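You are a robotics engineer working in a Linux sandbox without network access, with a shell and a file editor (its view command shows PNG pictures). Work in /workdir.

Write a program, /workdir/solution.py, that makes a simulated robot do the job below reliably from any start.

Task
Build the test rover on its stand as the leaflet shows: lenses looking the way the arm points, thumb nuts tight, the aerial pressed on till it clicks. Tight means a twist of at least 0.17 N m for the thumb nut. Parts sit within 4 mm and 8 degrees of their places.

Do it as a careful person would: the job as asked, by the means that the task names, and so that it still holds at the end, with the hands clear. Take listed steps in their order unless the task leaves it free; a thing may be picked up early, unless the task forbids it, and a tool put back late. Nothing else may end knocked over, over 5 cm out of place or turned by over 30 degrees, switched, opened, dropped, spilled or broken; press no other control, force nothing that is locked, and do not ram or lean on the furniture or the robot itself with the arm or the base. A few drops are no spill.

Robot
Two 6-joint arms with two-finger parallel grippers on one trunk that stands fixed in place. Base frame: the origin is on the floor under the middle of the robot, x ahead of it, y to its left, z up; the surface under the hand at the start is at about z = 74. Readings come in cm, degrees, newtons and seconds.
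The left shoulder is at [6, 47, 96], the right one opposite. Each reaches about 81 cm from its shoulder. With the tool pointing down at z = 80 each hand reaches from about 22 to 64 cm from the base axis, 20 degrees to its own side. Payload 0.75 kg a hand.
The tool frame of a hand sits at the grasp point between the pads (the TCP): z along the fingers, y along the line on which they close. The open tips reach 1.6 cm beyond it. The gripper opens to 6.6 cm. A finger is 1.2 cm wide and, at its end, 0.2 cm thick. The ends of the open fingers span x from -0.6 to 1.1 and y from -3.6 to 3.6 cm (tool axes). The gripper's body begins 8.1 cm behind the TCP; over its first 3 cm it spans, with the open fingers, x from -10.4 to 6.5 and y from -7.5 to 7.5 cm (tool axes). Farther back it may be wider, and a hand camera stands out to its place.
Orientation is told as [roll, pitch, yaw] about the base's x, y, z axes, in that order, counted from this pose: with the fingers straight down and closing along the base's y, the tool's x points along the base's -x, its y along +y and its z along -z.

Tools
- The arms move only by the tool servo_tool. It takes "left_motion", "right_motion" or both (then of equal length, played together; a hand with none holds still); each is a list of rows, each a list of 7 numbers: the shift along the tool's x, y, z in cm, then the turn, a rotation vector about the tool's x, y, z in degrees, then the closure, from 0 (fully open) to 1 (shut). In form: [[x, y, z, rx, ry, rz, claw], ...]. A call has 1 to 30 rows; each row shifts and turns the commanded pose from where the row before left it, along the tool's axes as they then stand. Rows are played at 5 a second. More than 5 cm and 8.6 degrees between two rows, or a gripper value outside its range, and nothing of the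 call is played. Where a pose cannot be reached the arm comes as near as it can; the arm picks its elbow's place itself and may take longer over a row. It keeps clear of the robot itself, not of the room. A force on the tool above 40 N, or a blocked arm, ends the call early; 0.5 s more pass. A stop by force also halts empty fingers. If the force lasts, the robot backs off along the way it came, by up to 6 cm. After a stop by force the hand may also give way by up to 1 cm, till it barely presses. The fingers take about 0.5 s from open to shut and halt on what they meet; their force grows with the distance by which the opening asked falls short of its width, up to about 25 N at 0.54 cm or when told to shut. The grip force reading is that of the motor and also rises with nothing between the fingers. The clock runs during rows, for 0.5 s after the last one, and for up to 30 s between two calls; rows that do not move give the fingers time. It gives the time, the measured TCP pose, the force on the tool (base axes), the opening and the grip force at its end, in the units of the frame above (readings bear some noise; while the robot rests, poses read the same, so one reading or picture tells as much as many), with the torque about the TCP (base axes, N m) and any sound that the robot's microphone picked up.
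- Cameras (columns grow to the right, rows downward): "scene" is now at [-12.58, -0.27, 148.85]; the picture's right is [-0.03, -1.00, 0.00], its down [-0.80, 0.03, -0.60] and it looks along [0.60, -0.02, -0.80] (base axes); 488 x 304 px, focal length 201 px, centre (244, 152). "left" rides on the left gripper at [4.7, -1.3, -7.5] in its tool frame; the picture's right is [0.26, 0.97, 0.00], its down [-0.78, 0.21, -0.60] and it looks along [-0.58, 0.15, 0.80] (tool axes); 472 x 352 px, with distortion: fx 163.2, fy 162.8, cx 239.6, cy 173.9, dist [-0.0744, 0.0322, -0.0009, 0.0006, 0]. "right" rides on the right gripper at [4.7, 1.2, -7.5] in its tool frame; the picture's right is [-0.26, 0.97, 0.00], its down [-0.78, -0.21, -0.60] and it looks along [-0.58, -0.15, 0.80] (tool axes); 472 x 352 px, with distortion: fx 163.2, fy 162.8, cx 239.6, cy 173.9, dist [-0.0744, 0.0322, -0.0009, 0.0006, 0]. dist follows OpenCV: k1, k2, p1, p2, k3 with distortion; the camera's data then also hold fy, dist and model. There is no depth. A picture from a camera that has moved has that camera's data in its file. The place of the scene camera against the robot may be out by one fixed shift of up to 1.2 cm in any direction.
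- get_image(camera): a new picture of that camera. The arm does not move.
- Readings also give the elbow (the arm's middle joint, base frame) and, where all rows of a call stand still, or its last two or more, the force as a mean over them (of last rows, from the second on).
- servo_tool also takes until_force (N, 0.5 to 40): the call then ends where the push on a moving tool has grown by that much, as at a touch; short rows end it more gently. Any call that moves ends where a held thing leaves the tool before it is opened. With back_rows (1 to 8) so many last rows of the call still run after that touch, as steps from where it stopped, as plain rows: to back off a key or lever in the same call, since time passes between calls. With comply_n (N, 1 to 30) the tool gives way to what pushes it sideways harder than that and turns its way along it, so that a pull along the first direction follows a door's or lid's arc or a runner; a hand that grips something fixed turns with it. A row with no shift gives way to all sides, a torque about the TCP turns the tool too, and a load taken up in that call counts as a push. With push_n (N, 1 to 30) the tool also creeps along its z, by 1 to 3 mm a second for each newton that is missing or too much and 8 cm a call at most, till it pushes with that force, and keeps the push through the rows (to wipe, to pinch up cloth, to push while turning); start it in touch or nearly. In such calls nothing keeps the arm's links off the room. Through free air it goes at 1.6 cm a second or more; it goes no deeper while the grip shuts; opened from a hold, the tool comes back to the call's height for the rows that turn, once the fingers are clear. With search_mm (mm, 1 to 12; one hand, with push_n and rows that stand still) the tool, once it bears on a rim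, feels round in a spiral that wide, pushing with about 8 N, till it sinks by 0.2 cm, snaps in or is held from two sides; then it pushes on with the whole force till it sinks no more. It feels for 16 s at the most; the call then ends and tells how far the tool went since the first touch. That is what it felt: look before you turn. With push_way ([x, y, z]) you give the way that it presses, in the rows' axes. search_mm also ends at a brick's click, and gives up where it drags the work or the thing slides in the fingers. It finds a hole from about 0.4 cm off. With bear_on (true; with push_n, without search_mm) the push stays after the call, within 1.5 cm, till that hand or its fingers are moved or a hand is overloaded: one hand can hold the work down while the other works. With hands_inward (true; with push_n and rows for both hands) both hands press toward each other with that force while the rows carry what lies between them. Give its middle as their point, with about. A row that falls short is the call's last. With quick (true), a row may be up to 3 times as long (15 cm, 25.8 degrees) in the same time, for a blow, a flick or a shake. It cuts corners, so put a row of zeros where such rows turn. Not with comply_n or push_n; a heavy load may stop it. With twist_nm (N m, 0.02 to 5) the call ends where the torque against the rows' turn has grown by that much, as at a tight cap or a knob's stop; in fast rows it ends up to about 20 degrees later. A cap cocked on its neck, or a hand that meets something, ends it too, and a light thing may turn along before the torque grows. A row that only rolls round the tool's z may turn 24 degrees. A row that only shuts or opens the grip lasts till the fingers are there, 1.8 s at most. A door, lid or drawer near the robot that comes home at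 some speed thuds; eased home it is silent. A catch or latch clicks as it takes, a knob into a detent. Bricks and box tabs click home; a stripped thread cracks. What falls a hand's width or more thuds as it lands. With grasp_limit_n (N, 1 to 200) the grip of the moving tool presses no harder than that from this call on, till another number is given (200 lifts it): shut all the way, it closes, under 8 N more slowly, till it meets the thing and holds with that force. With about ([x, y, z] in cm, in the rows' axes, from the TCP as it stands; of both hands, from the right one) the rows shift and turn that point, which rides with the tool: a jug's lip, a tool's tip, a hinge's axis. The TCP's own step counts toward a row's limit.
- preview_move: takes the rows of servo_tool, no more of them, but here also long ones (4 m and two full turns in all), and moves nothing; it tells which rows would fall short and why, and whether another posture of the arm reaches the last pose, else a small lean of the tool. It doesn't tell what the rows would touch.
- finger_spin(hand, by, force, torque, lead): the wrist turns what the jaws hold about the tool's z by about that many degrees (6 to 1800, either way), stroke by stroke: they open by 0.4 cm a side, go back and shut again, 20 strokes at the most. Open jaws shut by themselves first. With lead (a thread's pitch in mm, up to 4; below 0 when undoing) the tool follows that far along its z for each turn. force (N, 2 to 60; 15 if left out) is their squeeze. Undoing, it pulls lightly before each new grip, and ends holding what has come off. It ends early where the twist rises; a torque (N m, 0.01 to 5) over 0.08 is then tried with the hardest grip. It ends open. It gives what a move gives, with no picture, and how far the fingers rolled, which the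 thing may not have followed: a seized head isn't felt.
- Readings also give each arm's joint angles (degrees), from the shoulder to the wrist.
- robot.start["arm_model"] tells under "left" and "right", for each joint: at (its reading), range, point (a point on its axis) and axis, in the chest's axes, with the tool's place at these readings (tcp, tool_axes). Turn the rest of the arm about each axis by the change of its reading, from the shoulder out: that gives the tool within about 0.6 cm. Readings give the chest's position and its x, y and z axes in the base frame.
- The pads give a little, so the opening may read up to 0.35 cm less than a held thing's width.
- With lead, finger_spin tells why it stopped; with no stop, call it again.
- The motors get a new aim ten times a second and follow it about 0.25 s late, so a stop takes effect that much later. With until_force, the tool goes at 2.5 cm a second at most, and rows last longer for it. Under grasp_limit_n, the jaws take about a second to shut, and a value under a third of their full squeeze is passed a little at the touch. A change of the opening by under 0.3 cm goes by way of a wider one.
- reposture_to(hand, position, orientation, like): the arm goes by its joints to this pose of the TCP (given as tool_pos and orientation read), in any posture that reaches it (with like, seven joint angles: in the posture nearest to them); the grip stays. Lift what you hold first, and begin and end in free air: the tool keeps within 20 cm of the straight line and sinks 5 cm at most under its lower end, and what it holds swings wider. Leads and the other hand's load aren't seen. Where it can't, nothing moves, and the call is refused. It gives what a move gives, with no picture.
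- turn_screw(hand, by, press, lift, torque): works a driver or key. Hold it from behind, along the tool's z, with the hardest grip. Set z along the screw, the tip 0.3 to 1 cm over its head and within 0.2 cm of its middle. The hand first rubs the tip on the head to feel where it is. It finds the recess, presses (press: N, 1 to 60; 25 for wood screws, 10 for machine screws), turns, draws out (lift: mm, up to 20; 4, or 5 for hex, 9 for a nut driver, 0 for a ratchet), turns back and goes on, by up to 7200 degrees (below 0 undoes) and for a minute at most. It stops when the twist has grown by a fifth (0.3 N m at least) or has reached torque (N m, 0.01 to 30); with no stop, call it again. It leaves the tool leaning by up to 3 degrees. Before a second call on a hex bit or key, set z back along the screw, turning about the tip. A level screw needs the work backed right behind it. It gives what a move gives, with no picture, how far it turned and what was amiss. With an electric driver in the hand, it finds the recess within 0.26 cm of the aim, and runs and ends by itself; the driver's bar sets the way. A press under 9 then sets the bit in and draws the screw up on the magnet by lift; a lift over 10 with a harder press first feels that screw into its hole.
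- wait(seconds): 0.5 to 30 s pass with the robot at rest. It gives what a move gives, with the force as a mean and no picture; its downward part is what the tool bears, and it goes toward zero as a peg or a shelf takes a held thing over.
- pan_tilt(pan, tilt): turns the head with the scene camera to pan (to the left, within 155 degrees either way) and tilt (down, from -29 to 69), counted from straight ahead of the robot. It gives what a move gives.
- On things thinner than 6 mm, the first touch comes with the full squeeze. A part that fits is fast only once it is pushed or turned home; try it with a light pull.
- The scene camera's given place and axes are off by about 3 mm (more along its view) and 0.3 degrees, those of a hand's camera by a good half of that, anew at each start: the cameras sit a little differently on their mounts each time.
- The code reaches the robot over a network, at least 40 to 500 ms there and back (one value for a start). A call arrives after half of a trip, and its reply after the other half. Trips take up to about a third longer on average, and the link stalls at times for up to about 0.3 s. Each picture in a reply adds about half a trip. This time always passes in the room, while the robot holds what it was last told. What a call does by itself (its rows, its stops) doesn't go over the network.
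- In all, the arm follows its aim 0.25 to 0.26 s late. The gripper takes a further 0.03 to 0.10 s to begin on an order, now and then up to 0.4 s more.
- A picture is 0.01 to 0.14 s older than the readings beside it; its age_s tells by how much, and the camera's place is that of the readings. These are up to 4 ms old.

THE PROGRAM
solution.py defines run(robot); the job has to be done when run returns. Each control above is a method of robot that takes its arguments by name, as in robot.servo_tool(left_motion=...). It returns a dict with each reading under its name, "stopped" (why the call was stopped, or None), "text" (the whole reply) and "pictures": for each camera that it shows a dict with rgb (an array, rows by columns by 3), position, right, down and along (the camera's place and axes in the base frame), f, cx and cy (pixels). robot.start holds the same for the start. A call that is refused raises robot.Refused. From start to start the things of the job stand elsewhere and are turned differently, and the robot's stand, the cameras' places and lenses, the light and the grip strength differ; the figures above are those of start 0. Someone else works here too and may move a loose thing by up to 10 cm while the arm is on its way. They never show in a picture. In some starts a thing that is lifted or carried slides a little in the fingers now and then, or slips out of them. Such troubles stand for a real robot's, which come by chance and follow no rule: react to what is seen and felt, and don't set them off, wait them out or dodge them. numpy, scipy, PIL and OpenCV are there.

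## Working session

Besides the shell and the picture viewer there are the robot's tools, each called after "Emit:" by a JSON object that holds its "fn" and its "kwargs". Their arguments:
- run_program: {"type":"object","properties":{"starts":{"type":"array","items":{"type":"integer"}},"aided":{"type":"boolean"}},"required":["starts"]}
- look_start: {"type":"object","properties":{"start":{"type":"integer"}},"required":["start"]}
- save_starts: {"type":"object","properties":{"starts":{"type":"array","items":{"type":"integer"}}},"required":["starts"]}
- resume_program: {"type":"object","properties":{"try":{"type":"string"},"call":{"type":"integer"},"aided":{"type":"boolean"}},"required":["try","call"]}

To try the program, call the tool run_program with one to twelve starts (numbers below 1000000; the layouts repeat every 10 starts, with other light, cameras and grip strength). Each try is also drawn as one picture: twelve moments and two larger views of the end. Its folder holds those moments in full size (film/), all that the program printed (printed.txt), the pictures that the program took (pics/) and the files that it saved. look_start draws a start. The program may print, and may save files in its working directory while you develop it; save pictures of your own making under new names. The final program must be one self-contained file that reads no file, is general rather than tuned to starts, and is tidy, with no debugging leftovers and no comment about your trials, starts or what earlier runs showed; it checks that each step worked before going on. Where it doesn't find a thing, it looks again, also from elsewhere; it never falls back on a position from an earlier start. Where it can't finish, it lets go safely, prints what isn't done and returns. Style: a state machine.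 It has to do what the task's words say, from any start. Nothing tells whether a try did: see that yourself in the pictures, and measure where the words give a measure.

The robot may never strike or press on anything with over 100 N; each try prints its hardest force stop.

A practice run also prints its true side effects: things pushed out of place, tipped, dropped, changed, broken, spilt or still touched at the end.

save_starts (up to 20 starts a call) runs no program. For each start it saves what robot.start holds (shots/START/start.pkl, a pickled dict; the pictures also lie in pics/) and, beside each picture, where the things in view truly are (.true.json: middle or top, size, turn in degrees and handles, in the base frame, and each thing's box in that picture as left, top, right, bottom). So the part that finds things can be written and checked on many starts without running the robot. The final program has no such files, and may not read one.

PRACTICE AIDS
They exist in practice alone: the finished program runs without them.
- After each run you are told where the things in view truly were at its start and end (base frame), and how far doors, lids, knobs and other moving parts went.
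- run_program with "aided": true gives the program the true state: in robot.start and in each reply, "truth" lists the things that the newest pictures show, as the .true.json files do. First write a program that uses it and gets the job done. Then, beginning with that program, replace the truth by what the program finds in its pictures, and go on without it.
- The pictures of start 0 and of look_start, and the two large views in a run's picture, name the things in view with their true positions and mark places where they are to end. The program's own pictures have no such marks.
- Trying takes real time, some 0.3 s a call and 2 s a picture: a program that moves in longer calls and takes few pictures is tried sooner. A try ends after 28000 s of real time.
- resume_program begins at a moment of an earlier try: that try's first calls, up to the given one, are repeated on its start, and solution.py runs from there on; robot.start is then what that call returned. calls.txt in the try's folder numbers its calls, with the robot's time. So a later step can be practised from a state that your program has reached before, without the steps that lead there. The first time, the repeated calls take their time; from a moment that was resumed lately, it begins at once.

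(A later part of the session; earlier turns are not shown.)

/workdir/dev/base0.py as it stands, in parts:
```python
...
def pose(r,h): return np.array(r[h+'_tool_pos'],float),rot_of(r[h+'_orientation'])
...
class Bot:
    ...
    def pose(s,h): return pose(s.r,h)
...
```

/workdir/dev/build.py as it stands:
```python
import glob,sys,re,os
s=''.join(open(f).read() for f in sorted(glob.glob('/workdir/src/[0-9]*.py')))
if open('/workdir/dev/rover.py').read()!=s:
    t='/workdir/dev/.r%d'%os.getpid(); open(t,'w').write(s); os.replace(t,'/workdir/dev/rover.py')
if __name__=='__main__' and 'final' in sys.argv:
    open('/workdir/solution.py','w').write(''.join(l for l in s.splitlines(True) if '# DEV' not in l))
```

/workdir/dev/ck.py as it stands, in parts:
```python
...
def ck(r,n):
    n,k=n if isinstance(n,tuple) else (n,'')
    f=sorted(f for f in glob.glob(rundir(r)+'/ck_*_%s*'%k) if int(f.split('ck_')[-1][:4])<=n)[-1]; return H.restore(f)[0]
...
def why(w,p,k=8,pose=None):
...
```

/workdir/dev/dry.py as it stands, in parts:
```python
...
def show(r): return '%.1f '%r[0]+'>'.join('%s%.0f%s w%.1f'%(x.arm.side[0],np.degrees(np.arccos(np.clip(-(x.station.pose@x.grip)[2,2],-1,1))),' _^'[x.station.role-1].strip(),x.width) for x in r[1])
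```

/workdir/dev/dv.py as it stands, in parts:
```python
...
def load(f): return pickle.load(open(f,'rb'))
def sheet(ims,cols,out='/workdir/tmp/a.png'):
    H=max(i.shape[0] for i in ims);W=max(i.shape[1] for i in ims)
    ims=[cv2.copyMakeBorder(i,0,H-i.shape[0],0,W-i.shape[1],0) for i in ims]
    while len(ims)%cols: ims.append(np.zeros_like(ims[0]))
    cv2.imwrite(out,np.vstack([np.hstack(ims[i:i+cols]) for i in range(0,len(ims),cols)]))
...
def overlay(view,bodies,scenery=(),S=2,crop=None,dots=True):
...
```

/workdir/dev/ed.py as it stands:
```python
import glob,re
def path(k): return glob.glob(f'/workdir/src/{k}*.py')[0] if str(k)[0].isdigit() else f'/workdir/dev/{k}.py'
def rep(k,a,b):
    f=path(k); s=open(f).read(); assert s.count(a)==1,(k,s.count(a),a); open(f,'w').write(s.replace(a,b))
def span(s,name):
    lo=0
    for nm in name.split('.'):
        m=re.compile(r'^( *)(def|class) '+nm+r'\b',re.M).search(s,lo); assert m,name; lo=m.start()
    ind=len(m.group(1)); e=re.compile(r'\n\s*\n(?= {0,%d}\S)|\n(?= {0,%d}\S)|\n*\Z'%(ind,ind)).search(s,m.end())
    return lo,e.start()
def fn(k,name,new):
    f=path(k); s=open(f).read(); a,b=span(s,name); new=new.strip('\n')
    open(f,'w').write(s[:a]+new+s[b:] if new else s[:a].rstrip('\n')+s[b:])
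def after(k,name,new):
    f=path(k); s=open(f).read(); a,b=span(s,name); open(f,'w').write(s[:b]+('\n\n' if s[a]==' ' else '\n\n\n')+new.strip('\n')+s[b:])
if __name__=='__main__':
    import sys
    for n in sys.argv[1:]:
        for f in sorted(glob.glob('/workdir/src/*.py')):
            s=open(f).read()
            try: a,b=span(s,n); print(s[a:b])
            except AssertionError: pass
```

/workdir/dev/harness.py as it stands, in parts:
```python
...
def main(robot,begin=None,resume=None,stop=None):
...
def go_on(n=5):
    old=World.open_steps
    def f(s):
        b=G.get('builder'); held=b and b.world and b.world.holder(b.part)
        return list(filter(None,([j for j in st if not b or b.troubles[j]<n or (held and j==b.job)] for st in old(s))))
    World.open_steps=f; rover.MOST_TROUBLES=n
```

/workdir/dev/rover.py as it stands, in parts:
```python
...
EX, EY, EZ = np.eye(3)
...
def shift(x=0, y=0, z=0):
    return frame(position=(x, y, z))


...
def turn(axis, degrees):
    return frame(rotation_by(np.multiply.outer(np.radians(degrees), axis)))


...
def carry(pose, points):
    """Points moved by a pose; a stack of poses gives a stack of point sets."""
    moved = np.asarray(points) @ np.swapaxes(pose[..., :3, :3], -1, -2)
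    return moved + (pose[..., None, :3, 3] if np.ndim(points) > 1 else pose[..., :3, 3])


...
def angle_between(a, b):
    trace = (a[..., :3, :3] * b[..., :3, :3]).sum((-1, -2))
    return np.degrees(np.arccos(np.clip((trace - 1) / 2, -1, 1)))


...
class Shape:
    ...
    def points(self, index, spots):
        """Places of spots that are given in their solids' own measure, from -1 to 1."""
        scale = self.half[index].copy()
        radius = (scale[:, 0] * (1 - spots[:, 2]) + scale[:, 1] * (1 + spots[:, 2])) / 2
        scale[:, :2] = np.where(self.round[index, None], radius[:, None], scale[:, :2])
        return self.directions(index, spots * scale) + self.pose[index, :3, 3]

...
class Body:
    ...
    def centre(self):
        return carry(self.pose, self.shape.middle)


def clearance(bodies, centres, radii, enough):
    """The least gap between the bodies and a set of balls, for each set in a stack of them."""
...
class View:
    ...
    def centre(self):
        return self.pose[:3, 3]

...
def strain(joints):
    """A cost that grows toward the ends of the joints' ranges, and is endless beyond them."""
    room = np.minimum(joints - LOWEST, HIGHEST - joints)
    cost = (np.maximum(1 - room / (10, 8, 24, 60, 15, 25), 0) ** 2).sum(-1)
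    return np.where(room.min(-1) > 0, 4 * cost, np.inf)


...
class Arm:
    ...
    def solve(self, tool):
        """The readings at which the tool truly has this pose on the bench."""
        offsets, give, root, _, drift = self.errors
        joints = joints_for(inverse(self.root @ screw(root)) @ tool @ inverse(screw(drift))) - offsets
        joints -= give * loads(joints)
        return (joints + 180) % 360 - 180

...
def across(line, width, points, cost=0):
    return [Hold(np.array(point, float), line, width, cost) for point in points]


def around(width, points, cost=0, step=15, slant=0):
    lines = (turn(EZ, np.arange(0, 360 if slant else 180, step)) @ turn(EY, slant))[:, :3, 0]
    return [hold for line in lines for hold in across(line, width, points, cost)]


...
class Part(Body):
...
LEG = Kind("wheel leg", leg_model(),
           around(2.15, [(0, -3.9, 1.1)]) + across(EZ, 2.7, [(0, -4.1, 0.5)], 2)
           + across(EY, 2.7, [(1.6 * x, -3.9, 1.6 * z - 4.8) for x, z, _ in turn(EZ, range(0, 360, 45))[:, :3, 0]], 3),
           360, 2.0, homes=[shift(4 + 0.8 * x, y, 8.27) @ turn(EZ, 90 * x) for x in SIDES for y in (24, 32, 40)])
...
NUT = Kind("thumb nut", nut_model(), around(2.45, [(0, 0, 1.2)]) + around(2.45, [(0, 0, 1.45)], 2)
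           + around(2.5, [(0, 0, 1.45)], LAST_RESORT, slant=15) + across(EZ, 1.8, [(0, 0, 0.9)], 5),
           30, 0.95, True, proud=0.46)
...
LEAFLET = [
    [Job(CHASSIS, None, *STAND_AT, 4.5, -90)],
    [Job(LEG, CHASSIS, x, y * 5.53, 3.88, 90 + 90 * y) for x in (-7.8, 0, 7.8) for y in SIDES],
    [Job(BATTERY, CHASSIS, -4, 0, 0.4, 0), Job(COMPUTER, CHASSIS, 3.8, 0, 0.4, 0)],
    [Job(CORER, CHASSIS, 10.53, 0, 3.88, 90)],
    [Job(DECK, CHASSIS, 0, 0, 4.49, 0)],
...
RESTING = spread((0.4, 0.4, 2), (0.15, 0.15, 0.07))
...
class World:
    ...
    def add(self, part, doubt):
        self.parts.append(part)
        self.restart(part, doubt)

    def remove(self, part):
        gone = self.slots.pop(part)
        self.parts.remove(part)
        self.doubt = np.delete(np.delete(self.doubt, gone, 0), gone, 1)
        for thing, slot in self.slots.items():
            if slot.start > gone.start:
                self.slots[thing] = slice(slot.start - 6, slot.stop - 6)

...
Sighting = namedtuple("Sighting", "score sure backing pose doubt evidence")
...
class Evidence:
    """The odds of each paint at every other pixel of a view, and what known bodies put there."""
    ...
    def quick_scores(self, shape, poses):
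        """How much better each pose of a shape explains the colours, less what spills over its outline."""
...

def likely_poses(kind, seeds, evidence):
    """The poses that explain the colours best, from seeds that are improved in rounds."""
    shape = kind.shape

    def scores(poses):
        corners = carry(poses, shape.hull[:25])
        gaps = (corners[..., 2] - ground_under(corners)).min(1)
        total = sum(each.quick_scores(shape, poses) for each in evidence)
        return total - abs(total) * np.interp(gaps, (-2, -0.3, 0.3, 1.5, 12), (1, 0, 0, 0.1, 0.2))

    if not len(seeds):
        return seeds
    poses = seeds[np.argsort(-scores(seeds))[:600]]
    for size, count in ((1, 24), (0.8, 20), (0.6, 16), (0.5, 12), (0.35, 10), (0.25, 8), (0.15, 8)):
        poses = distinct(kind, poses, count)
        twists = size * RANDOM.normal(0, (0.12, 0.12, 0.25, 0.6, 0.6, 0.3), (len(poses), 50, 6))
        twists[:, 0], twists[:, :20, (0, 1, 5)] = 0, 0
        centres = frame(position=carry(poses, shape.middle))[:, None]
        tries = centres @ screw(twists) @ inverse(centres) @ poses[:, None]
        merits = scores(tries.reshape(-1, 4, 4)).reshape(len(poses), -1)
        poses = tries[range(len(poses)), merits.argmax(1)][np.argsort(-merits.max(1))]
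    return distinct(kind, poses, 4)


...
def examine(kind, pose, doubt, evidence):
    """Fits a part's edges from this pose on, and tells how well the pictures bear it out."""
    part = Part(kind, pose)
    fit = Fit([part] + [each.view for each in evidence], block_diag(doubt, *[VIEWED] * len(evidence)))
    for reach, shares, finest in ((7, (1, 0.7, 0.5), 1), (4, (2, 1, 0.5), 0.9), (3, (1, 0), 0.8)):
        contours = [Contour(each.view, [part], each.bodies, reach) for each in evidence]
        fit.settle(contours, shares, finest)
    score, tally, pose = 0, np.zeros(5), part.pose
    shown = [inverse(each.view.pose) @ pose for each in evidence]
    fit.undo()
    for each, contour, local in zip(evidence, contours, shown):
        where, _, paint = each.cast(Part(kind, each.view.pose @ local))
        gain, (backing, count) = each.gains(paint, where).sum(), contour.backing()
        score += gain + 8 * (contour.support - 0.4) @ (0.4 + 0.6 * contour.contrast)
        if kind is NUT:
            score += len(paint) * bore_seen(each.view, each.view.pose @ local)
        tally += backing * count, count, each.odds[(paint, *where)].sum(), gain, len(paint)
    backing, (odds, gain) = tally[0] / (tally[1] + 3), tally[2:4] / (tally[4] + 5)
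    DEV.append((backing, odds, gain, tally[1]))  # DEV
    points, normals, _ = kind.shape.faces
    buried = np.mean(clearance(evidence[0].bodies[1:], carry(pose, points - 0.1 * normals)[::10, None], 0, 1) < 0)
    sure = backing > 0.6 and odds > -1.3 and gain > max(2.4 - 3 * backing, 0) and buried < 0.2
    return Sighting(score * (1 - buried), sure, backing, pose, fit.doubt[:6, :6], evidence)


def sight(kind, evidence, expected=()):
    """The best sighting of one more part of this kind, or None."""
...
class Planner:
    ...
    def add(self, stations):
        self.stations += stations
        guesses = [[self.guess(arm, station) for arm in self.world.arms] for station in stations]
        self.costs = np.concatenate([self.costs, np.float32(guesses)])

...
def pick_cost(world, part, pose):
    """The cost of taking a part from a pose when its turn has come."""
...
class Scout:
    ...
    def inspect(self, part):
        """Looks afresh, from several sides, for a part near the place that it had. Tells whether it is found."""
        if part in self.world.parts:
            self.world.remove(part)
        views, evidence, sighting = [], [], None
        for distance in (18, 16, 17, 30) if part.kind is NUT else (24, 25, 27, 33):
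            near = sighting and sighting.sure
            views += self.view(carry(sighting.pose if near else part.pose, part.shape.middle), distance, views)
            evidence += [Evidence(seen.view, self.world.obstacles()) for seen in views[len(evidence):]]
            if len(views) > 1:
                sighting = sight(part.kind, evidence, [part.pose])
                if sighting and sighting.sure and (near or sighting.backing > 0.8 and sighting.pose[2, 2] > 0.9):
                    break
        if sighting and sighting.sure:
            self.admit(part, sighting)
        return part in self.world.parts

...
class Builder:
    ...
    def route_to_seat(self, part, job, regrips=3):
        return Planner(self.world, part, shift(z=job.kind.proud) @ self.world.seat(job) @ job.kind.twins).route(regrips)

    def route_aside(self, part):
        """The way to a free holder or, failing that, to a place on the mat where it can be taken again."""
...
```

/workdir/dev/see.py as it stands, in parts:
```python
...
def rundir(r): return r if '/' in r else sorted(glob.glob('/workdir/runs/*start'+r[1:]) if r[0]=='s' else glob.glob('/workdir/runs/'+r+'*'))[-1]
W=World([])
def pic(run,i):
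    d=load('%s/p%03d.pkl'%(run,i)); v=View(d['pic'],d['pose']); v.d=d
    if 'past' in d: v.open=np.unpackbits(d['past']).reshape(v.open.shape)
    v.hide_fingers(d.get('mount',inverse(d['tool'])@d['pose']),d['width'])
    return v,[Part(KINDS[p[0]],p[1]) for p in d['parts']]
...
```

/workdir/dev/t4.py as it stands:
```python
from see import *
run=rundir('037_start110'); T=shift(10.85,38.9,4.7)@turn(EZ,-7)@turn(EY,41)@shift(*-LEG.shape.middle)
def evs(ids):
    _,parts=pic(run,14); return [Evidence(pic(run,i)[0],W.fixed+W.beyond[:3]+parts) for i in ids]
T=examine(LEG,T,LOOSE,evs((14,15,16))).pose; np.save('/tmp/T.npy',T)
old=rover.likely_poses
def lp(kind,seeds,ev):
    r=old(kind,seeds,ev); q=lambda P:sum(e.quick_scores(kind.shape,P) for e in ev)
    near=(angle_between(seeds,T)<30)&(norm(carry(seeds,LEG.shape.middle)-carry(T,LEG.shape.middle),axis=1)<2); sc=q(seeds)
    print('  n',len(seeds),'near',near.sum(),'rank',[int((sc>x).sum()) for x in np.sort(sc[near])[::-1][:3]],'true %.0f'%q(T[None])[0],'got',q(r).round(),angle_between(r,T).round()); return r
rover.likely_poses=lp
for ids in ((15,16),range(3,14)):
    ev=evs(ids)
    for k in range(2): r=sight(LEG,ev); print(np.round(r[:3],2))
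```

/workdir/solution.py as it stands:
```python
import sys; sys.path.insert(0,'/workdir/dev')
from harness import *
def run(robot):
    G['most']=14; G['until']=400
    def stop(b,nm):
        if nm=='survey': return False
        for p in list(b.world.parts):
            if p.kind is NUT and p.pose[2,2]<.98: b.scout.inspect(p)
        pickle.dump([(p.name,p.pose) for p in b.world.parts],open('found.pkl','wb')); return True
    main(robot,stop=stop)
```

```bash
cd /workdir/dev; cat > /tmp/e.py <<'EOF'
from ed import *
rep('65','''def likely_poses(kind, seeds, evidence):''','''def buried(evidence, points, depth):
    """The share of each set of points that lies so deep inside things on the table."""
    return np.mean(clearance(evidence[0].bodies[1:], points[..., None, :], -depth, depth) < 0, -1)


def likely_poses(kind, seeds, evidence):''')
rep('65','''        return total - abs(total) * np.interp(gaps, (-2, -0.3, 0.3, 1.5, 12), (1, 0, 0, 0.1, 0.2))
''','''        return total - abs(total) * (np.interp(gaps, (-2, -0.3, 0.3, 1.5, 12), (1, 0, 0, 0.1, 0.2))
                                     + 2 * buried(evidence, corners, 0.2))
''')
rep('65','''    points, normals, _ = kind.shape.faces
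    buried = np.mean(clearance(evidence[0].bodies[1:], carry(pose, points - 0.1 * normals)[::10, None], 0, 1) < 0)
    sure = backing > 0.6 and odds > -1.3 and gain > max(2.4 - 3 * backing, 0) and buried < 0.2
    return Sighting(score * (1 - buried), sure''','''    points, normals, _ = kind.shape.faces
    inside = buried(evidence, carry(pose, points - 0.1 * normals)[::10], 0.01)
    sure = backing > 0.6 and odds > -1.3 and gain > max(2.4 - 3 * backing, 0) and inside < 0.2
    return Sighting(score * (1 - inside), sure''')
EOF
./py /tmp/e.py; ./py build.py; cat py; time ./py t4.py
```

```text
#!/bin/bash
cd /workdir/dev; PYTHONPATH=.:$PYTHONPATH python3 "$@"
  n 6000 near 6 rank [45, 269, 332] true 72 got [78. 71. 82. 82.] [ 11. 169.  83. 111.]
  n 1840 near 80 rank [0, 0, 0] true 72 got [88. 74. 84. 92.] [  4. 174.  87. 102.]
  n 900 near 0 rank [] true 72 got [48. 47. 38. 33.] [ 78.  43. 142. 145.]
[1850.03    1.      0.93]
  n 6000 near 3 rank [3, 251, 2301] true 72 got [88. 75. 71. 71.] [  4. 111. 174. 173.]
  n 1840 near 80 rank [0, 0, 0] true 72 got [84. 75. 73. 93.] [  5. 174. 178. 100.]
  n 900 near 0 rank [] true 72 got [54. 45. 61. 37.] [105. 169.  38.  65.]
[1841.16    1.      0.93]
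  n 5995 near 0 rank [] true 44 got [85. 82. 71. 78.] [110. 168. 147. 164.]
  n 5995 near 0 rank [] true 44 got [91. 82. 67. 76.] [125. 179. 140. 170.]
  n 1840 near 0 rank [] true 52 got [78. 82. 71. 74.] [134. 179. 112. 140.]
  n 1200 near 0 rank [] true 52 got [98. 75. 74. 73.] [134. 154. 147. 116.]
  n 1200 near 6 rank [127, 441, 561] true 52 got [97. 88. 99. 99.] [180. 101. 134. 159.]
  n 1200 near 0 rank [] true 52 got [93. 68. 60. 63.] [163. 140. 161. 179.]
  n 900 near 0 rank [] true 52 got [70. 38. 40. 37.] [ 13. 103.  63. 130.]
[1521.37    1.      0.72]
  n 5995 near 1 rank [136] true 44 got [94. 73. 75. 66.] [162. 149. 154. 173.]
  n 5995 near 0 rank [] true 44 got [74. 75. 74. 78.] [176. 164. 145. 115.]
  n 1840 near 0 rank [] true 52 got [93. 92. 81. 74.] [ 90. 134. 160. 153.]
  n 1200 near 0 rank [] true 52 got [84. 82. 89. 81.] [156. 180. 165. 140.]
  n 1200 near 10 rank [351, 441, 469] true 52 got [89. 96. 83. 83.] [148. 170. 174.  95.]
  n 1200 near 0 rank [] true 52 got [98. 69. 66. 55.] [134. 174. 142. 157.]
  n 900 near 0 rank [] true 52 got [69. 46. 36. 13.] [ 96. 110.  33. 159.]
[1307.41    1.      0.63]
real	0m15.531s
user	0m14.998s
sys	0m0.529s
```

```bash
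cd /workdir/dev; cat > t4.py <<'EOF'
from see import *
run=rundir('037_start110'); T=np.load('/tmp/T.npy')
_,parts=pic(run,14)
print([(p.centre.round(1),round(p.pose[2,2],2)) for p in parts if p.kind is LEG])
def evs(ids): return [Evidence(pic(run,i)[0],W.fixed+W.beyond[:3]+parts) for i in ids]
ev=evs(range(3,14)); ims=[]
print([round(float(e.quick_scores(LEG.shape,T[None])[0])) for e in ev])
for k in range(3):
    r=sight(LEG,ev); p=Part(LEG,r.pose); print(np.round(r[:3],2),p.centre.round(1),angle_between(r.pose,T).round(),[ev.index(e)+3 for e in r.evidence],[round(float(e.quick_scores(LEG.shape,r.pose[None])[0])) for e in ev])
    ims+=[overlay(e.view,[p],S=4,crop=(np.array([10,39,4.]),9,330)) for e in r.evidence]
sheet(ims,3)
EOF
./py t4.py
```

```text
[(array([ 0.8, 32. ,  5.2]), np.float64(1.0)), (array([ 7.2, 24.1,  5.3]), np.float64(1.0)), (array([ 7.2, 32. ,  5.1]), np.float64(1.0)), (array([-2.4, 49.3,  3.7]), np.float64(1.0)), (array([-5.5, 21.6,  3.8]), np.float64(0.5))]
[0, -1, -8, 23, 30, 0, 0, 0, 0, 0, 0]
[1295.53    1.      0.63] [ 7.2 36.8  2.6] 151.0 [4, 7, 6] [0, 2, -10, 38, 34, 0, 0, 0, 0, 0, 0]
[1066.56    1.      0.64] [ 7.9 38.4  2.4] 149.0 [7, 6] [0, -8, -17, 13, 40, 0, 0, 0, 0, 0, 0]
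[1249.33    1.      0.63] [ 7.9 38.4  1.9] 141.0 [4, 7, 6] [0, 6, -5, 28, 35, 0, 0, 0, 0, 0, 0]
```

View /workdir/tmp/a.png

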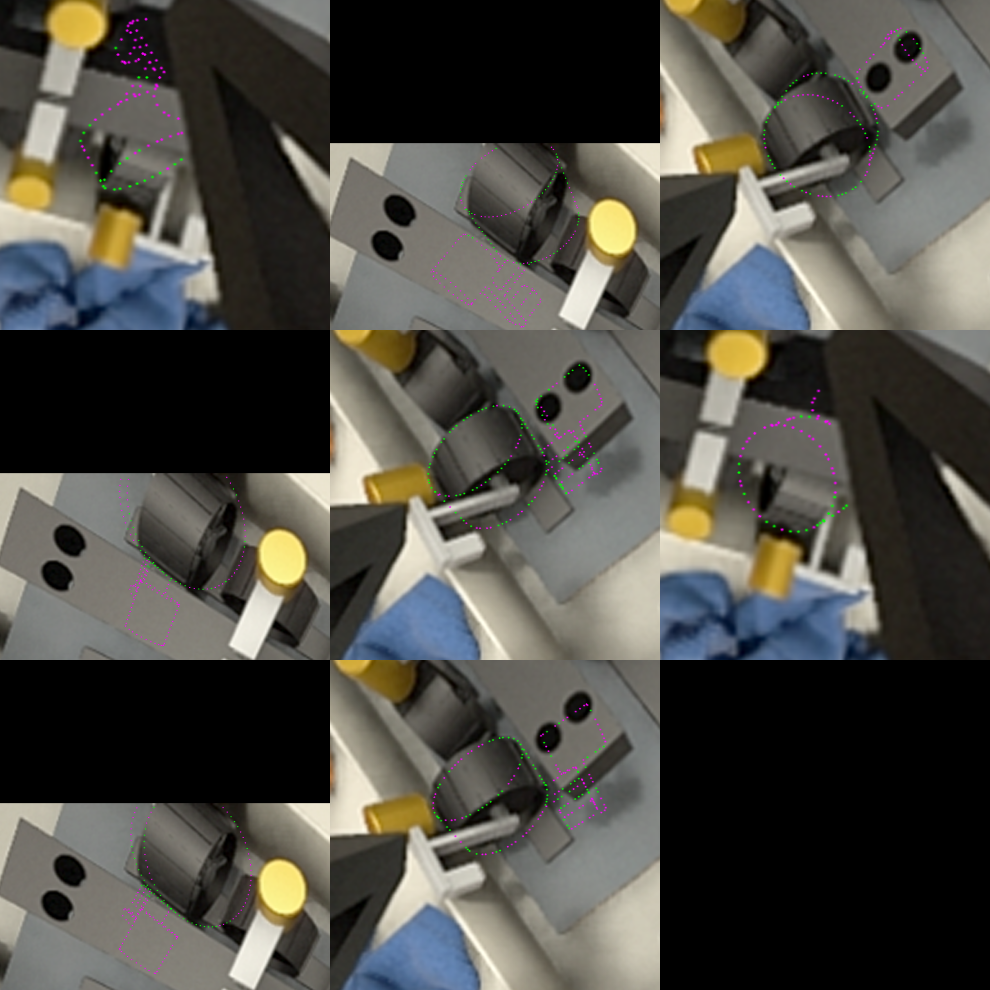

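```bash
cd /workdir/dev; cat > /tmp/e.py <<'EOF'
from ed import *
rep('65','''+ 2 * buried(evidence, corners, 0.2))''','''+ np.minimum(6 * buried(evidence, corners, 0.35), 0.8))''')
rep('65','''    inside = buried(evidence, carry(pose, points - 0.1 * normals)[::10], 0.01)
''','''    inside = max(buried(evidence, carry(pose, points - 0.1 * normals)[::10], 0.01),
                 3 * buried(evidence, carry(pose, kind.shape.hull), 0.5))
''')
EOF
./py /tmp/e.py; ./py build.py; sed -i 's/range(3):/range(5):/' t4.py; time ./py t4.py; ./py ed.py keep_out
```

```text
[(array([ 0.8, 32. ,  5.2]), np.float64(1.0)), (array([ 7.2, 24.1,  5.3]), np.float64(1.0)), (array([ 7.2, 32. ,  5.1]), np.float64(1.0)), (array([-2.4, 49.3,  3.7]), np.float64(1.0)), (array([-5.5, 21.6,  3.8]), np.float64(0.5))]
[0, -1, -8, 23, 30, 0, 0, 0, 0, 0, 0]
[1272.61    1.      0.65] [10.6 35.8  1.1] 120.0 [4, 7, 6] [0, -3, -19, 43, 29, 0, 0, 0, 0, 0, 0]
[1557.52    1.      0.85] [10.7 38.9  4.8] 6.0 [4, 6, 7] [0, -1, -6, 19, 37, 0, 0, 0, 0, 0, 0]
[1239.8     1.      0.61] [ 7.3 37.5  2.2] 145.0 [7, 6] [0, -4, -20, 48, 27, 0, 0, 0, 0, 0, 0]
[1318.72    1.      0.61] [ 7.3 36.7  1.6] 153.0 [4, 6, 7] [0, 9, -11, 42, 43, 0, 0, 0, 0, 0, 0]
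[1638.2     1.      0.87] [10.9 38.8  4.8] 2.0 [4, 7, 6] [0, -1, -8, 19, 26, 0, 0, 0, 0, 0, 0]
def keep_out(base):
    """The room that the basket, the leaflet and the robot's own platform take."""
    return (box(UNKNOWN, (13.4, 45), (8, 60), (-1, 6.5)) + box(UNKNOWN, (17.5, 45), (8, 60), (-1, 10.5))
            + put(shift(18, 0, -1) @ turn(EY, 26), box(UNKNOWN, (0, 20), (-60, 5), (0, 32)))
            + put(base, box(UNKNOWN, (-10, 18), 60, (70, 85.3))))
real	0m26.444s
user	0m25.062s
sys	0m1.279s
```

```bash
cd /workdir/dev; cat > /tmp/e.py <<'EOF'
from ed import *
rep('78','''                sighting = sight(part.kind, evidence, [part.pose])
                if sighting and sighting.sure and (near or sighting.backing > 0.8 and sighting.pose[2, 2] > 0.9):
''','''                sighting = sight(part.kind, evidence, [part.pose, sighting.pose] if near else [part.pose])
                if sighting and sighting.sure and sighting.backing > (0.73 if near else 0.8 + (sighting.pose[2, 2] < 0.9)):
''')
EOF
./py /tmp/e.py; ./py build.py; cat > t4.py <<'EOF'
from see import *
run=rundir('037_start110'); T=np.load('/tmp/T.npy')
_,parts=pic(run,14)
def evs(ids): return [Evidence(pic(run,i)[0],W.fixed+W.beyond[:3]+parts) for i in ids]
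for ids in ((14,15),(14,15,16),(14,15,16,17),(16,17),range(18,29)):
  ev=evs(ids)
  for k in range(3):
    r=sight(LEG,ev); p=Part(LEG,r.pose); print(ids,np.round(r[:3],2),p.centre.round(1),angle_between(r.pose,T).round())
EOF
time ./py t4.py
```

```text
(14, 15) [1779.22    1.      0.92] [10.8 38.9  4.7] 1.0
(14, 15) [1784.73    1.      0.92] [10.8 38.9  4.7] 1.0
(14, 15) [1774.1     1.      0.91] [10.8 38.9  4.8] 1.0
(14, 15, 16) [2628.25    1.      0.93] [10.9 38.9  4.7] 0.0
(14, 15, 16) [2632.95    1.      0.93] [10.9 38.9  4.7] 0.0
(14, 15, 16) [2631.23    1.      0.93] [10.9 38.9  4.7] 0.0
(14, 15, 16, 17) [2637.76    1.      0.93] [10.9 38.9  4.7] 0.0
(14, 15, 16, 17) [2631.53    1.      0.93] [10.9 38.8  4.7] 0.0
(14, 15, 16, 17) [2634.07    1.      0.93] [10.9 38.9  4.8] 0.0
(16, 17) [1107.65    1.      0.89] [10.9 38.8  4.7] 1.0
(16, 17) [484.29   1.     0.6 ] [ 7.8 35.7  2.3] 179.0
(16, 17) [474.82   1.     0.65] [10.6 35.8  1.8] 115.0
range(18, 29) [1565.61    1.      0.86] [10.9 38.9  4.7] 1.0
range(18, 29) [1578.92    1.      0.87] [10.9 38.9  4.7] 2.0
range(18, 29) [1594.57    1.      0.87] [10.9 38.9  4.7] 2.0
real	0m28.385s
user	0m27.873s
sys	0m0.504s
```

```bash
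cd /workdir/dev; ls ../runs/037_start110 | grep -v "^p[0-9]" ; cat > t4.py <<'EOF'
from ck import *
b=ck('037_start110',9999); w=b.world; T=np.load('/tmp/T.npy')
print([(p.centre.round(1),round(p.pose[2,2],2)) for p in w.parts if p.kind is LEG])
for p in list(w.parts):
    if p.kind is LEG and norm(p.centre[:2]-(9,38))<4: w.remove(p)
p=Part(LEG,T); w.add(p,RESTING); b.part=p
why(w,p,12)
print(b.route_aside(p)[0], [b.route_to_seat(p,j)[0] for j in LEAFLET[1]])
print([a.root[:3,3] for a in w.arms], carry(T,np.array([0,-3.9,1.1])))
EOF
time ./py t4.py; cat dry.py
```

```text
calls.txt
ck_0072_choose.pkl
film
film.png
found.pkl
moves.pkl
pics
printed.txt
solution.py
[(array([ 0.9, 32. ,  5.3]), np.float64(1.0)), (array([ 7.2, 24. ,  5.3]), np.float64(1.0)), (array([ 7.2, 32. ,  5.3]), np.float64(1.0)), (array([-2.5, 49.3,  3.8]), np.float64(1.0)), (array([-5.5, 21.6,  3.8]), np.float64(0.5))]
   (-0.46, 'rack_mod') l w 2.7 tilt 50 roll -0.76 [-1.2, -3.8, 0.5] 4.0+6.5
   (-0.47, 'rack_mod') l w 2.7 tilt 50 roll 0.76 [-1.2, -4.4, 0.5] 3.3+6.5
   (-0.68, 'rack_mod') l w 2.7 tilt 51 roll -0.76 [-1.2, -4.1, 0.5] 5.2+6.5
   (-0.71, 'rack_mod') l w 2.7 tilt 20 roll -0.00 [-2.5, -3.9, -3.9] 1.4+7.5
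   (-0.81, 'rack_mod') l w 2.7 tilt 20 roll 0.00 [-2.8, -3.9, -4.5] 1.3+7.5
   (-1.37, 'wheel le') l w 2.7 tilt 51 roll 0.76 [-1.1, -4.7, 0.5] 3.0+6.5
   (-1.57, 'rack_mod') l w 2.7 tilt 35 roll -0.00 [-2.7, -3.9, -4.2] 2.0+4.5
   (-1.63, 'rack_mod') l w 2.7 tilt 35 roll 0.00 [-2.8, -3.9, -4.8] 0.4+4.5
   (-1.8, 'rack_mod') l w 2.7 tilt 50 roll -0.00 [-2.8, -3.9, -4.5] 3.6+4.5
   (-1.88, 'rack_mod') l w 2.7 tilt 50 roll 0.00 [-2.8, -3.9, -5.1] 1.9+4.5
   (-1.89, 'rack_mod') l w 2.7 tilt 35 roll 0.00 [-2.4, -3.9, -5.9] 0.4+7.5
   (-1.89, 'rack_mod') l w 2.7 tilt 20 roll 0.00 [-2.3, -3.9, -5.6] 1.2+7.5
[72 0s 4s]   route inf (0.1s) []
[72 0s 4s]   route inf (0.1s) []
[72 0s 4s]   route inf (0.1s) []
[72 0s 4s]   route inf (0.1s) []
[72 0s 4s]   route inf (0.1s) []
[72 0s 4s]   route inf (0.1s) []
[72 0s 4s]   route inf (0.1s) []
inf [inf, inf, inf, inf, inf, inf]
[array([-50.18,  63.96,  20.46]), array([-49.91, -30.04,  20.46])] [13.3  37.05  7.79]
# dry.py layouts : plans the whole job without a robot
from harness import *
NUTS={0:[(11.9,1.9),(7.7,-11.7)],1:[(8.2,8.3),(-.7,47)],2:[(9.2,2.2),(-23.1,20.1,1)],3:[(10.7,-11),(-24,7.7,1)],4:[(-24.6,9.3),(9.9,2.8)],5:[(8.2,-4.8),(-25.2,25.9)],6:[(10.4,.7),(9.2,9.5)],7:[(1.5,47.8),(10.6,-14.5)],8:[(7.8,12)],9:[(-7.6,14.2),(-12.2,14.7)]}
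FOUND={0:'018_start10',1:'019_start11',2:'019_start12',4:'018_start14',5:'018_start15',6:'018_start16',9:'018_start19'}
start=pickle.load(open('/workdir/shots/0/start.pkl','rb'))
import harness; harness.say=lambda *a:None
class No:
    def __getattr__(s,k): return lambda *a,**k:True
def dry(s):
    b=Builder(None); b.world=w=world_of(s,start); b.scout=b.mover=No()
    for p in list(w.parts):
        if p.kind is NUT or s in FOUND: w.remove(p)
    if s in FOUND:
        for n,T in pickle.load(open('/workdir/runs/%s/found.pkl'%FOUND[s],'rb')):
            if n!='thumb nut': w.add(Part(KINDS[n],T),RESTING)
    if 1:
        for n in NUTS[s]: w.add(Part(NUT,shift(n[0],n[1],ground_under(np.array(n[:2])))@(shift(z=1.22)@turn(EY,90) if n[2:] else np.eye(4))),RESTING)
        if w.lacks(WHIP): w.add(Part(WHIP,shift(-17,-8)),RESTING)
    b.review=b.finish; Part.reviewed=property(lambda s:True,lambda s,v:None); b.toppling=unsteady(w); st=b.begin(b.toppling[0],ASIDE) if b.toppling else b.choose; out=[]
    while st not in(b.finish,):
        try:
            if st==b.search:
                out.append('MISSING '+b.job.kind.name); p=Part(b.job.kind,w.seat(b.job)); p.job=b.job; p.fast=True; w.add(p,RESTING); st=b.choose
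            elif st==b.pick:
                r=b.route; c=(b.route_to_seat(b.part,b.job)[0] if b.purpose==FIT else 0)
                out.append('%s%s %s%s'%(['','*','RAKE '][b.purpose],b.part.name.split()[-1],'>'.join('%s%.0f%s'%(x.arm.side[0],np.degrees(np.arccos(np.clip(-(x.station.pose@x.grip)[2,2],-1,1))),' _^'[x.station.role-1].strip()) for x in r),'(%.0f)'%c if c>14 else ''))
                if b.purpose==RAKE:
                    n=b.stranded
                    while n.pushes<8 and pick_cost(w,n,n.pose)>=9: n.pose=shift(*6*rake_line(w,n)[:3,0])@n.pose; n.pushes+=1
                    out[-1]+=' x%d%s'%(n.pushes,n.centre[:2].round())
                else:
                    b.part.pose=r[-1].station.pose
                    if b.purpose==FIT: b.part.job=b.job; b.part.fast=True
                    else: out[-1]+='@%d,%d'%tuple(b.part.centre[:2])
                st=b.choose
            else: st=st()
        except Trouble as t:
            out.append('TROUBLE %s %s'%(b.part.name,b.part.centre.round())); b.part.moves+=1; st=b.choose
            if b.purpose==FIT and b.part.moves>2: b.part.pose=w.seat(b.job); b.part.job=b.job; b.part.fast=True
    print(s,', '.join(out),flush=True)
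if __name__=='__main__':
    for s in sys.argv[1:]: dry(int(s))
def upto(s,kind):
    import t2
    w=t2.world(s)
    for g,job in zip(w.ghosts_before(kind),w.open_jobs()):
        p=next((p for p in w.loose if p.kind is g.kind),None)
        if p is None: w.add(g,RESTING); p=g
        p.pose=g.pose; p.job=job; p.fast=True
    return w
def show(r): return '%.1f '%r[0]+'>'.join('%s%.0f%s w%.1f'%(x.arm.side[0],np.degrees(np.arccos(np.clip(-(x.station.pose@x.grip)[2,2],-1,1))),' _^'[x.station.role-1].strip(),x.width) for x in r[1])
real	0m5.302s
user	0m4.621s
sys	0m0.680s
```

```bash
cd /workdir/dev; cat > t4.py <<'EOF'
from ck import *
b=ck('037_start110',9999); w=b.world; T=np.load('/tmp/T.npy')
p=Part(LEG,T); w.add(p,RESTING); b.part=p
G_,W_,C_=LEG.grips; a=w.arms[0]
k=W_==2.15; print(k.sum()); tools=T@G_[k]; q=a.solve(tools); s=strain(q)
print(np.isfinite(s).sum(), np.unique(np.degrees(np.arccos(-G_[k][:,2,2])).round()))
for i in np.flatnonzero(np.isfinite(s))[:20]: print(s[i].round(1),q[i].round(),tools[i,:3,2].round(2),tools[i,:3,1].round(2))
for t in (10,20,30,40,50,60):
    tl=shift(13.3,37,7.8)@turn(EZ,-23)@turn(EY,180-t); print(t,tl[:3,2].round(2),a.solve(tl).round(),strain(a.solve(tl)))
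EOF
./py t4.py;  ./py ed.py leg_model rack_model strain hand_balls
```

```text
812
0 [  0.   7.   8.  15.  22.  23.  30.  37.  38.  45.  52.  53.  60.  67.  68.  75.  82.  83.  90.  97.  98. 105. 112. 113. 120. 127. 128.  nan]
10 [ 0.16 -0.07 -0.98] [-22.  73.  11.  -2.  86.  -1.] inf
20 [ 0.31 -0.13 -0.94] [-22.  73.  11.  -2.  76.  -1.] inf
30 [ 0.46 -0.2  -0.87] [-22.  61.  39.  -2.  50.  -1.] 0.5098324220825297
40 [ 0.59 -0.25 -0.77] [-22.  54.  57.  -2.  30.  -0.] 0.0
50 [ 0.71 -0.3  -0.64] [-22.  51.  68.  -4.  11.   2.] 3.243664592039519
60 [ 0.8  -0.34 -0.5 ] [ -22.   50.   75. -175.    6.  172.] inf
def leg_model():
    hub = shift(0, 0, -4.82) @ turn(EX, 90)
    return (box(METAL, 0.49, 0.49, (-1.99, 0)) + box(METAL, 0.71, (-7 / 2, 0.44), (0, 0.46))
            + at(0, -3.90, rod(GOLD, 1.07, (-0.82, 1.87))) + box(METAL, 0.61, (-2.23, -1.85), (-5.36, 0))
            + put(hub, rod(BLACK, 2.91, (2.54, 5.24)) + rod(METAL, 0.37, (2, 3))))
def rack_model():
    top = 8.12
    solids = box(BLACK, 1.58, 9.95, (5.99, top))
    for side in (-1, 1):
        solids += at(0, side * 3.98, box(BLACK, 1.15, 1.16, (0, 7)))
        solids += at(side * 4.68, 0, box(BLACK, 1.10, 9.46, (0, 0.41)))
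    return at(4, 32, solids)
def strain(joints):
    """A cost that grows toward the ends of the joints' ranges, and is endless beyond them."""
    room = np.minimum(joints - LOWEST, HIGHEST - joints)
    cost = (np.maximum(1 - room / (10, 8, 24, 60, 15, 25), 0) ** 2).sum(-1)
    return np.where(room.min(-1) > 0, 4 * cost, np.inf)
def hand_balls(width):
    """Balls (x, y, z, radius) that cover the hand at this opening, in the tool's frame."""
    finger = FINGER_BALLS + (0, width / 2, 0, 0)
    return np.vstack([finger, finger * (1, -1, 1, 1), HAND_BALLS])/workdir/dev/t4.py:6: RuntimeWarning: invalid value encountered in arccos
  print(np.isfinite(s).sum(), np.unique(np.degrees(np.arccos(-G_[k][:,2,2])).round()))
```

```bash
cd /workdir/dev; cat > /tmp/e.py <<'EOF'
from ed import *
rep('55','''around(2.15, [(0, -3.9, 1.1)]) + across(EZ, 2.7, [(0, -4.1, 0.5)], 2)''','''around(2.15, [(0, -3.9, 1.1)]) + across(EY, 2.15, [(0, -3.9, 1.55)], 2.5) + across(EZ, 2.7, [(0, -4.1, 0.5)], 2)''')
EOF
./py /tmp/e.py; ./py build.py; cat > t4.py <<'EOF'
from ck import *
from dry import show
b=ck('037_start110',9999); w=b.world; T=np.load('/tmp/T.npy')
p=Part(LEG,T); w.add(p,RESTING); b.part=p
why(w,p,6)
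print(show(b.route_aside(p)), [show(b.route_to_seat(p,j)) for j in LEAFLET[1]])
for r in ('037_start112','037_start113','037_start114','037_start115'):
    b=ck(r,9999); w=b.world
    for p in w.parts:
        if p.kind is NUT:
            print(r,p.centre.round(1),p.pose[:3,2].round(2),pick_cost(w,p,p.pose), show(b.route_aside(p)))
            if p.centre[0]<0: why(w,p,3)
EOF
time ./py t4.py
```

```text
   (0.96, 'beyond') l w 2.15 tilt 35 roll -0.00 [-1.1, -3.9, 2.2] 2.1+7.0
   (0.9, 'beyond') l w 2.15 tilt 35 roll 0.00 [-1.2, -3.9, 1.6] 0.8+7.0
   (0.7, 'wheel le') l w 2.15 tilt 50 roll -0.00 [-1.2, -3.9, 1.8] 2.8+7.0
   (0.55, 'beyond') l w 2.15 tilt 35 roll -0.00 [-0.6, -3.9, 2.0] 2.1+6.0
   (0.49, 'beyond') l w 2.15 tilt 35 roll 0.00 [-0.8, -3.9, 1.4] 0.8+6.0
   (-0.46, 'rack_mod') l w 2.7 tilt 50 roll -0.76 [-1.2, -3.8, 0.5] 4.0+6.5
16.2 l52 w2.1 ['29.1 l75^ w2.1>r45 w2.7', '49.3 l75^ w2.1>r90^ w2.7>l30^ w2.7>r45 w2.1', '29.0 l75^ w2.1>r45 w2.7', '48.9 l75^ w2.1>r90^ w2.7>l30^ w2.7>r38 w2.1', '48.5 l75^ w2.1>r90^ w2.7>l30^ w2.7>r22 w2.1', '48.6 l75^ w2.1>r90^ w2.7>l30^ w2.7>r30 w2.1']
037_start112 [9.1 2.3 0.9] [0.01 0.   1.  ] inf inf 
037_start112 [-23.   20.1   0.1] [-0.75 -0.04  0.66] 2.2156323194503784 6.1 l15 w2.5
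   (0.78, 'table_mo') l w 2.45 tilt 4 roll -0.03 [-0.0, -0.6, 2.5] 0.5+3.5
   (0.68, 'table_mo') l w 2.45 tilt 19 roll 0.03 [-0.0, -0.9, 2.3] 1.4+3.5
   (0.64, 'table_mo') l w 2.45 tilt 10 roll 0.17 [0.2, -0.6, 2.5] 0.8+3.5
037_start113 [ 10.6 -10.9   0.9] [0.   0.01 1.  ] inf 3.2 r30 w2.5
037_start113 [-24.4   7.6  -0.3] [ 0.99 -0.04  0.1 ] 3.7235469818115234 17.1 r8_ w2.5>r45 w2.5
   (0.25, 'table_mo') r w 2.45 tilt 6 roll -0.00 [-0.0, 1.2, 1.8] 0.8+3.5
   (0.25, 'table_mo') r w 2.45 tilt 2 roll -0.00 [-0.0, 1.2, 1.7] 0.5+1.5
   (0.25, 'table_mo') l w 2.45 tilt 6 roll -0.00 [-0.0, 1.2, 1.8] 0.8+3.5
037_start114 [9.7 3.1 0.9] [-0. -0.  1.] inf 4.7 r22 w2.5
037_start114 [ 8.7 21.9  0.3] [-0.23 -0.76 -0.6 ] inf inf 
037_start115 [-25.1  25.8  -0.1] [ 0. -0.  1.] 2.0728108882904053 2.8 r15 w2.5
   (0.96, 'table_mo') l w 2.45 tilt 0 roll 0.00 [0.3, 0.2, 2.6] 0.6+3.5
   (0.96, 'table_mo') l w 2.45 tilt 0 roll 0.00 [0.3, 0.1, 2.6] 0.6+3.5
   (0.96, 'table_mo') l w 2.45 tilt 0 roll 0.00 [0.3, -0.0, 2.6] 0.6+3.5
037_start115 [ 8.2 -4.8  0.9] [-0.  0.  1.] inf 8.0 r15 w2.5
real	0m58.438s
user	0m57.150s
sys	0m1.276s
```

```bash
cd /workdir/dev; ./py build.py; cat > ../solution.py <<'EOF'
import sys; sys.path.insert(0,'/workdir/dev')
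from harness import *
def run(robot):
    go_on(4); G['most']=14; G['until']=3600
    main(robot)
EOF
```

```text
(no output)
```

Emit:
{"fn": "run_program", "kwargs": {"starts": [120,123,127,129]}}

```text
start 120: the program ran to its end; ended at 2158 s after 1358 calls; force stops 3, the hardest at 40 N; side effects: none; picture: runs/038_start120/film.png
truly, at the start (base frame, cm): rover chassis middle [41.9, 15.0, 78.1], turned -90.0 degrees; wheel leg middle [66.8, 22.6, 79.9], turned -7.0 degrees; wheel leg middle [56.8, 15.7, 80.4], turned -90.0 degrees; wheel leg middle [50.5, 5.3, 78.9], turned -174.0 degrees; wheel leg middle [53.5, 33.0, 78.8], turned -22.0 degrees; wheel leg middle [63.2, 15.7, 80.4], turned 90.0 degrees; wheel leg middle [63.2, 7.7, 80.4], turned 90.0 degrees; rover battery middle [44.5, -26.9, 76.5], turned -56.0 degrees; rover computer middle [38.3, -52.0, 76.5], turned 82.0 degrees; rover deck middle [60.5, -50.3, 76.3], turned -90.0 degrees; solar wing middle [47.3, -40.8, 76.7], turned -90.0 degrees; solar wing middle [47.3, -55.3, 76.7], turned -90.0 degrees; camera mast middle [39.0, -0.3, 80.8], turned -90.0 degrees; camera head middle [34.1, -10.0, 76.7], turned 167.0 degrees; dish aerial middle [32.3, -20.4, 76.3], turned -112.0 degrees; coring arm middle [35.8, -32.2, 75.9], turned 116.0 degrees
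truly, at the end (base frame, cm): rover chassis middle [53.7, -16.5, 82.6], turned -88.0 degrees; wheel leg middle [65.9, 23.0, 78.3], turned -24.0 degrees; wheel leg middle [45.6, -8.2, 80.5], turned -88.0 degrees; wheel leg middle [61.7, -23.3, 80.5], turned 92.0 degrees; wheel leg middle [45.8, -16.0, 80.5], turned -88.0 degrees; wheel leg middle [59.8, 17.0, 80.5], turned 92.0 degrees; wheel leg middle [61.3, -7.7, 80.5], turned 92.0 degrees; rover deck middle [53.7, -15.8, 85.3], turned -89.0 degrees; solar wing middle [45.3, -16.0, 85.8], turned -89.0 degrees; solar wing middle [62.1, -15.5, 85.8], turned 91.0 degrees; camera mast middle [50.8, -20.5, 90.2], turned -179.0 degrees; camera head middle [50.8, -21.0, 96.5], turned -88.0 degrees; dish aerial middle [56.6, -11.2, 86.7], turned -14.0 degrees; coring arm middle [54.0, -29.5, 83.2], turned 2.0 degrees; thumb nut middle [53.9, -24.4, 85.3], turned 43.0 degrees; whip aerial middle [50.2, -11.3, 88.4], turned 91.0 degrees

start 123: the program ran to its end; ended at 1319 s after 949 calls; force stops 0; side effects: rover nut1 is still touched; picture: runs/038_start123/film.png
truly, at the start (base frame, cm): rover chassis middle [37.0, 30.0, 78.1], turned -90.0 degrees; wheel leg middle [49.7, 41.4, 79.8], turned 169.0 degrees; wheel leg middle [51.8, 30.7, 80.4], turned -90.0 degrees; wheel leg middle [48.0, 14.5, 77.4], turned -100.0 degrees; wheel leg middle [58.2, 38.7, 80.4], turned 90.0 degrees; wheel leg middle [58.2, 30.7, 80.4], turned 90.0 degrees; wheel leg middle [58.2, 22.7, 80.4], turned 90.0 degrees; rover battery middle [31.3, -43.4, 76.5], turned 147.0 degrees; rover computer middle [39.8, -12.0, 76.5], turned -129.0 degrees; rover deck middle [55.5, -35.3, 76.3], turned -90.0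 degrees; solar wing middle [42.3, -25.8, 76.7], turned -90.0 degrees; solar wing middle [42.3, -40.3, 76.7], turned -90.0 degrees; camera mast middle [34.0, 14.7, 80.8], turned -90.0 degrees; camera head middle [38.5, 1.8, 76.7], turned 54.0 degrees; dish aerial middle [39.3, 14.6, 77.3], turned -13.0 degrees; coring arm middle [30.1, -13.3, 75.9], turned -46.0 degrees
truly, at the end (base frame, cm): rover chassis middle [50.7, -2.5, 82.6], turned -90.0 degrees; wheel leg middle [42.8, -1.9, 80.5], turned -90.0 degrees; wheel leg middle [42.8, -9.6, 80.5], turned -90.0 degrees; wheel leg middle [58.6, -9.6, 80.5], turned 90.0 degrees; wheel leg middle [58.5, -1.8, 80.5], turned 90.0 degrees; wheel leg middle [42.8, 6.0, 80.5], turned -90.0 degrees; wheel leg middle [58.5, 6.0, 80.5], turned 90.0 degrees; rover deck middle [50.6, -1.7, 85.3], turned -90.0 degrees; solar wing middle [42.3, -25.8, 76.7], turned -90.0 degrees; solar wing middle [42.3, -40.3, 76.7], turned -90.0 degrees; camera mast middle [34.0, 14.7, 80.8], turned -90.0 degrees; camera head middle [33.1, -35.2, 76.7], turned -90.0 degrees; dish aerial middle [39.3, 14.6, 77.3], turned -13.0 degrees; coring arm middle [50.7, -15.6, 83.2], turned 0.0 degrees; thumb nut middle [47.2, -45.2, 75.9], turned -94.0 degrees; thumb nut middle [50.8, -14.2, 91.9], turned 106.0 degrees

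start 127: the program ran to its end; ended at 3001 s after 2110 calls; force stops 0; side effects: none; picture: runs/038_start127/film.png
truly, at the start (base frame, cm): rover chassis middle [39.5, 19.6, 78.1], turned -129.0 degrees; wheel leg middle [56.8, 23.7, 80.4], turned -90.0 degrees; wheel leg middle [56.8, 15.7, 80.4], turned -90.0 degrees; wheel leg middle [47.6, -0.3, 79.8], turned 13.0 degrees; wheel leg middle [63.2, 23.7, 80.4], turned 90.0 degrees; wheel leg middle [63.2, 15.7, 80.4], turned 90.0 degrees; wheel leg middle [63.2, 7.7, 80.4], turned 90.0 degrees; rover battery middle [34.0, -64.1, 76.2], turned 79.0 degrees; rover computer middle [37.4, -41.1, 76.5], turned -13.0 degrees; rover deck middle [60.5, -50.3, 76.3], turned -90.0 degrees; solar wing middle [47.3, -40.8, 76.7], turned -90.0 degrees; solar wing middle [45.3, -59.5, 76.1], turned 68.0 degrees; camera mast middle [39.0, -0.3, 80.8], turned -90.0 degrees; camera head middle [35.8, -7.6, 76.7], turned 64.0 degrees; dish aerial middle [33.3, -17.3, 76.3], turned 40.0 degrees; coring arm middle [42.6, -20.7, 75.9], turned 95.0 degrees
truly, at the end (base frame, cm): rover chassis middle [55.7, -17.2, 82.6], turned -90.0 degrees; wheel leg middle [47.8, -16.5, 80.5], turned -90.0 degrees; wheel leg middle [47.8, -8.7, 80.5], turned -90.0 degrees; wheel leg middle [47.8, -24.3, 80.5], turned -90.0 degrees; wheel leg middle [63.5, -24.3, 80.5], turned 90.0 degrees; wheel leg middle [63.6, -8.7, 80.5], turned 90.0 degrees; wheel leg middle [63.5, -16.5, 80.5], turned 90.0 degrees; rover deck middle [55.6, -16.5, 85.3], turned -90.0 degrees; solar wing middle [47.2, -16.5, 85.8], turned -90.0 degrees; solar wing middle [64.1, -16.5, 85.8], turned 90.0 degrees; camera mast middle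 [52.6, -21.2, 90.2], turned -90.0 degrees; camera head middle [38.2, -58.3, 76.7], turned 0.0 degrees; dish aerial middle [58.6, -12.0, 86.7], turned 155.0 degrees; coring arm middle [55.7, -30.3, 83.2], turned 0.0 degrees; thumb nut middle [55.7, -25.1, 85.3], turned -108.0 degrees; whip aerial middle [52.2, -12.0, 88.4], turned 7.0 degrees

start 129: the program ran to its end; ended at 2842 s after 2125 calls; force stops 0; side effects: none; picture: runs/038_start129/film.png
truly, at the start (base frame, cm): rover chassis middle [39.8, 28.6, 78.1], turned -110.0 degrees; wheel leg middle [56.8, 33.7, 80.4], turned -90.0 degrees; wheel leg middle [56.8, 25.7, 80.4], turned -90.0 degrees; wheel leg middle [56.8, 17.7, 80.4], turned -90.0 degrees; wheel leg middle [63.2, 33.7, 80.4], turned 90.0 degrees; wheel leg middle [63.2, 25.7, 80.4], turned 90.0 degrees; wheel leg middle [55.9, 42.0, 78.8], turned -107.0 degrees; rover battery middle [37.9, -51.1, 76.5], turned -42.0 degrees; rover computer middle [33.2, -34.1, 76.3], turned 19.0 degrees; rover deck middle [60.5, -40.3, 76.3], turned -90.0 degrees; solar wing middle [47.3, -30.8, 76.7], turned -90.0 degrees; solar wing middle [47.3, -45.3, 76.7], turned -90.0 degrees; camera mast middle [39.0, 9.7, 80.8], turned -90.0 degrees; camera head middle [45.5, -1.2, 76.7], turned -28.0 degrees; dish aerial middle [32.0, 6.6, 76.3], turned -12.0 degrees; coring arm middle [33.9, -17.7, 76.6], turned -13.0 degrees
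truly, at the end (base frame, cm): rover chassis middle [55.8, -7.4, 82.6], turned -90.0 degrees; wheel leg middle [63.6, -14.5, 80.5], turned 90.0 degrees; wheel leg middle [48.0, 1.1, 80.5], turned -90.0 degrees; wheel leg middle [47.9, -6.7, 80.5], turned -90.0 degrees; wheel leg middle [63.7, 1.1, 80.5], turned 90.0 degrees; wheel leg middle [63.7, -6.7, 80.5], turned 90.0 degrees; wheel leg middle [47.9, -14.5, 80.5], turned -90.0 degrees; rover deck middle [55.9, -6.7, 85.3], turned -90.0 degrees; solar wing middle [47.5, -6.6, 85.8], turned -90.0 degrees; solar wing middle [64.3, -6.7, 85.8], turned 90.0 degrees; camera mast middle [52.9, -11.4, 90.2], turned -89.0 degrees; camera head middle [50.6, 23.2, 76.7], turned 0.0 degrees; dish aerial middle [39.1, -7.2, 77.3], turned 145.0 degrees; coring arm middle [55.7, -20.4, 83.2], turned 0.0 degrees; thumb nut middle [55.8, 1.9, 85.3], turned 112.0 degrees; thumb nut middle [55.8, -15.3, 85.3], turned -97.0 degrees
```

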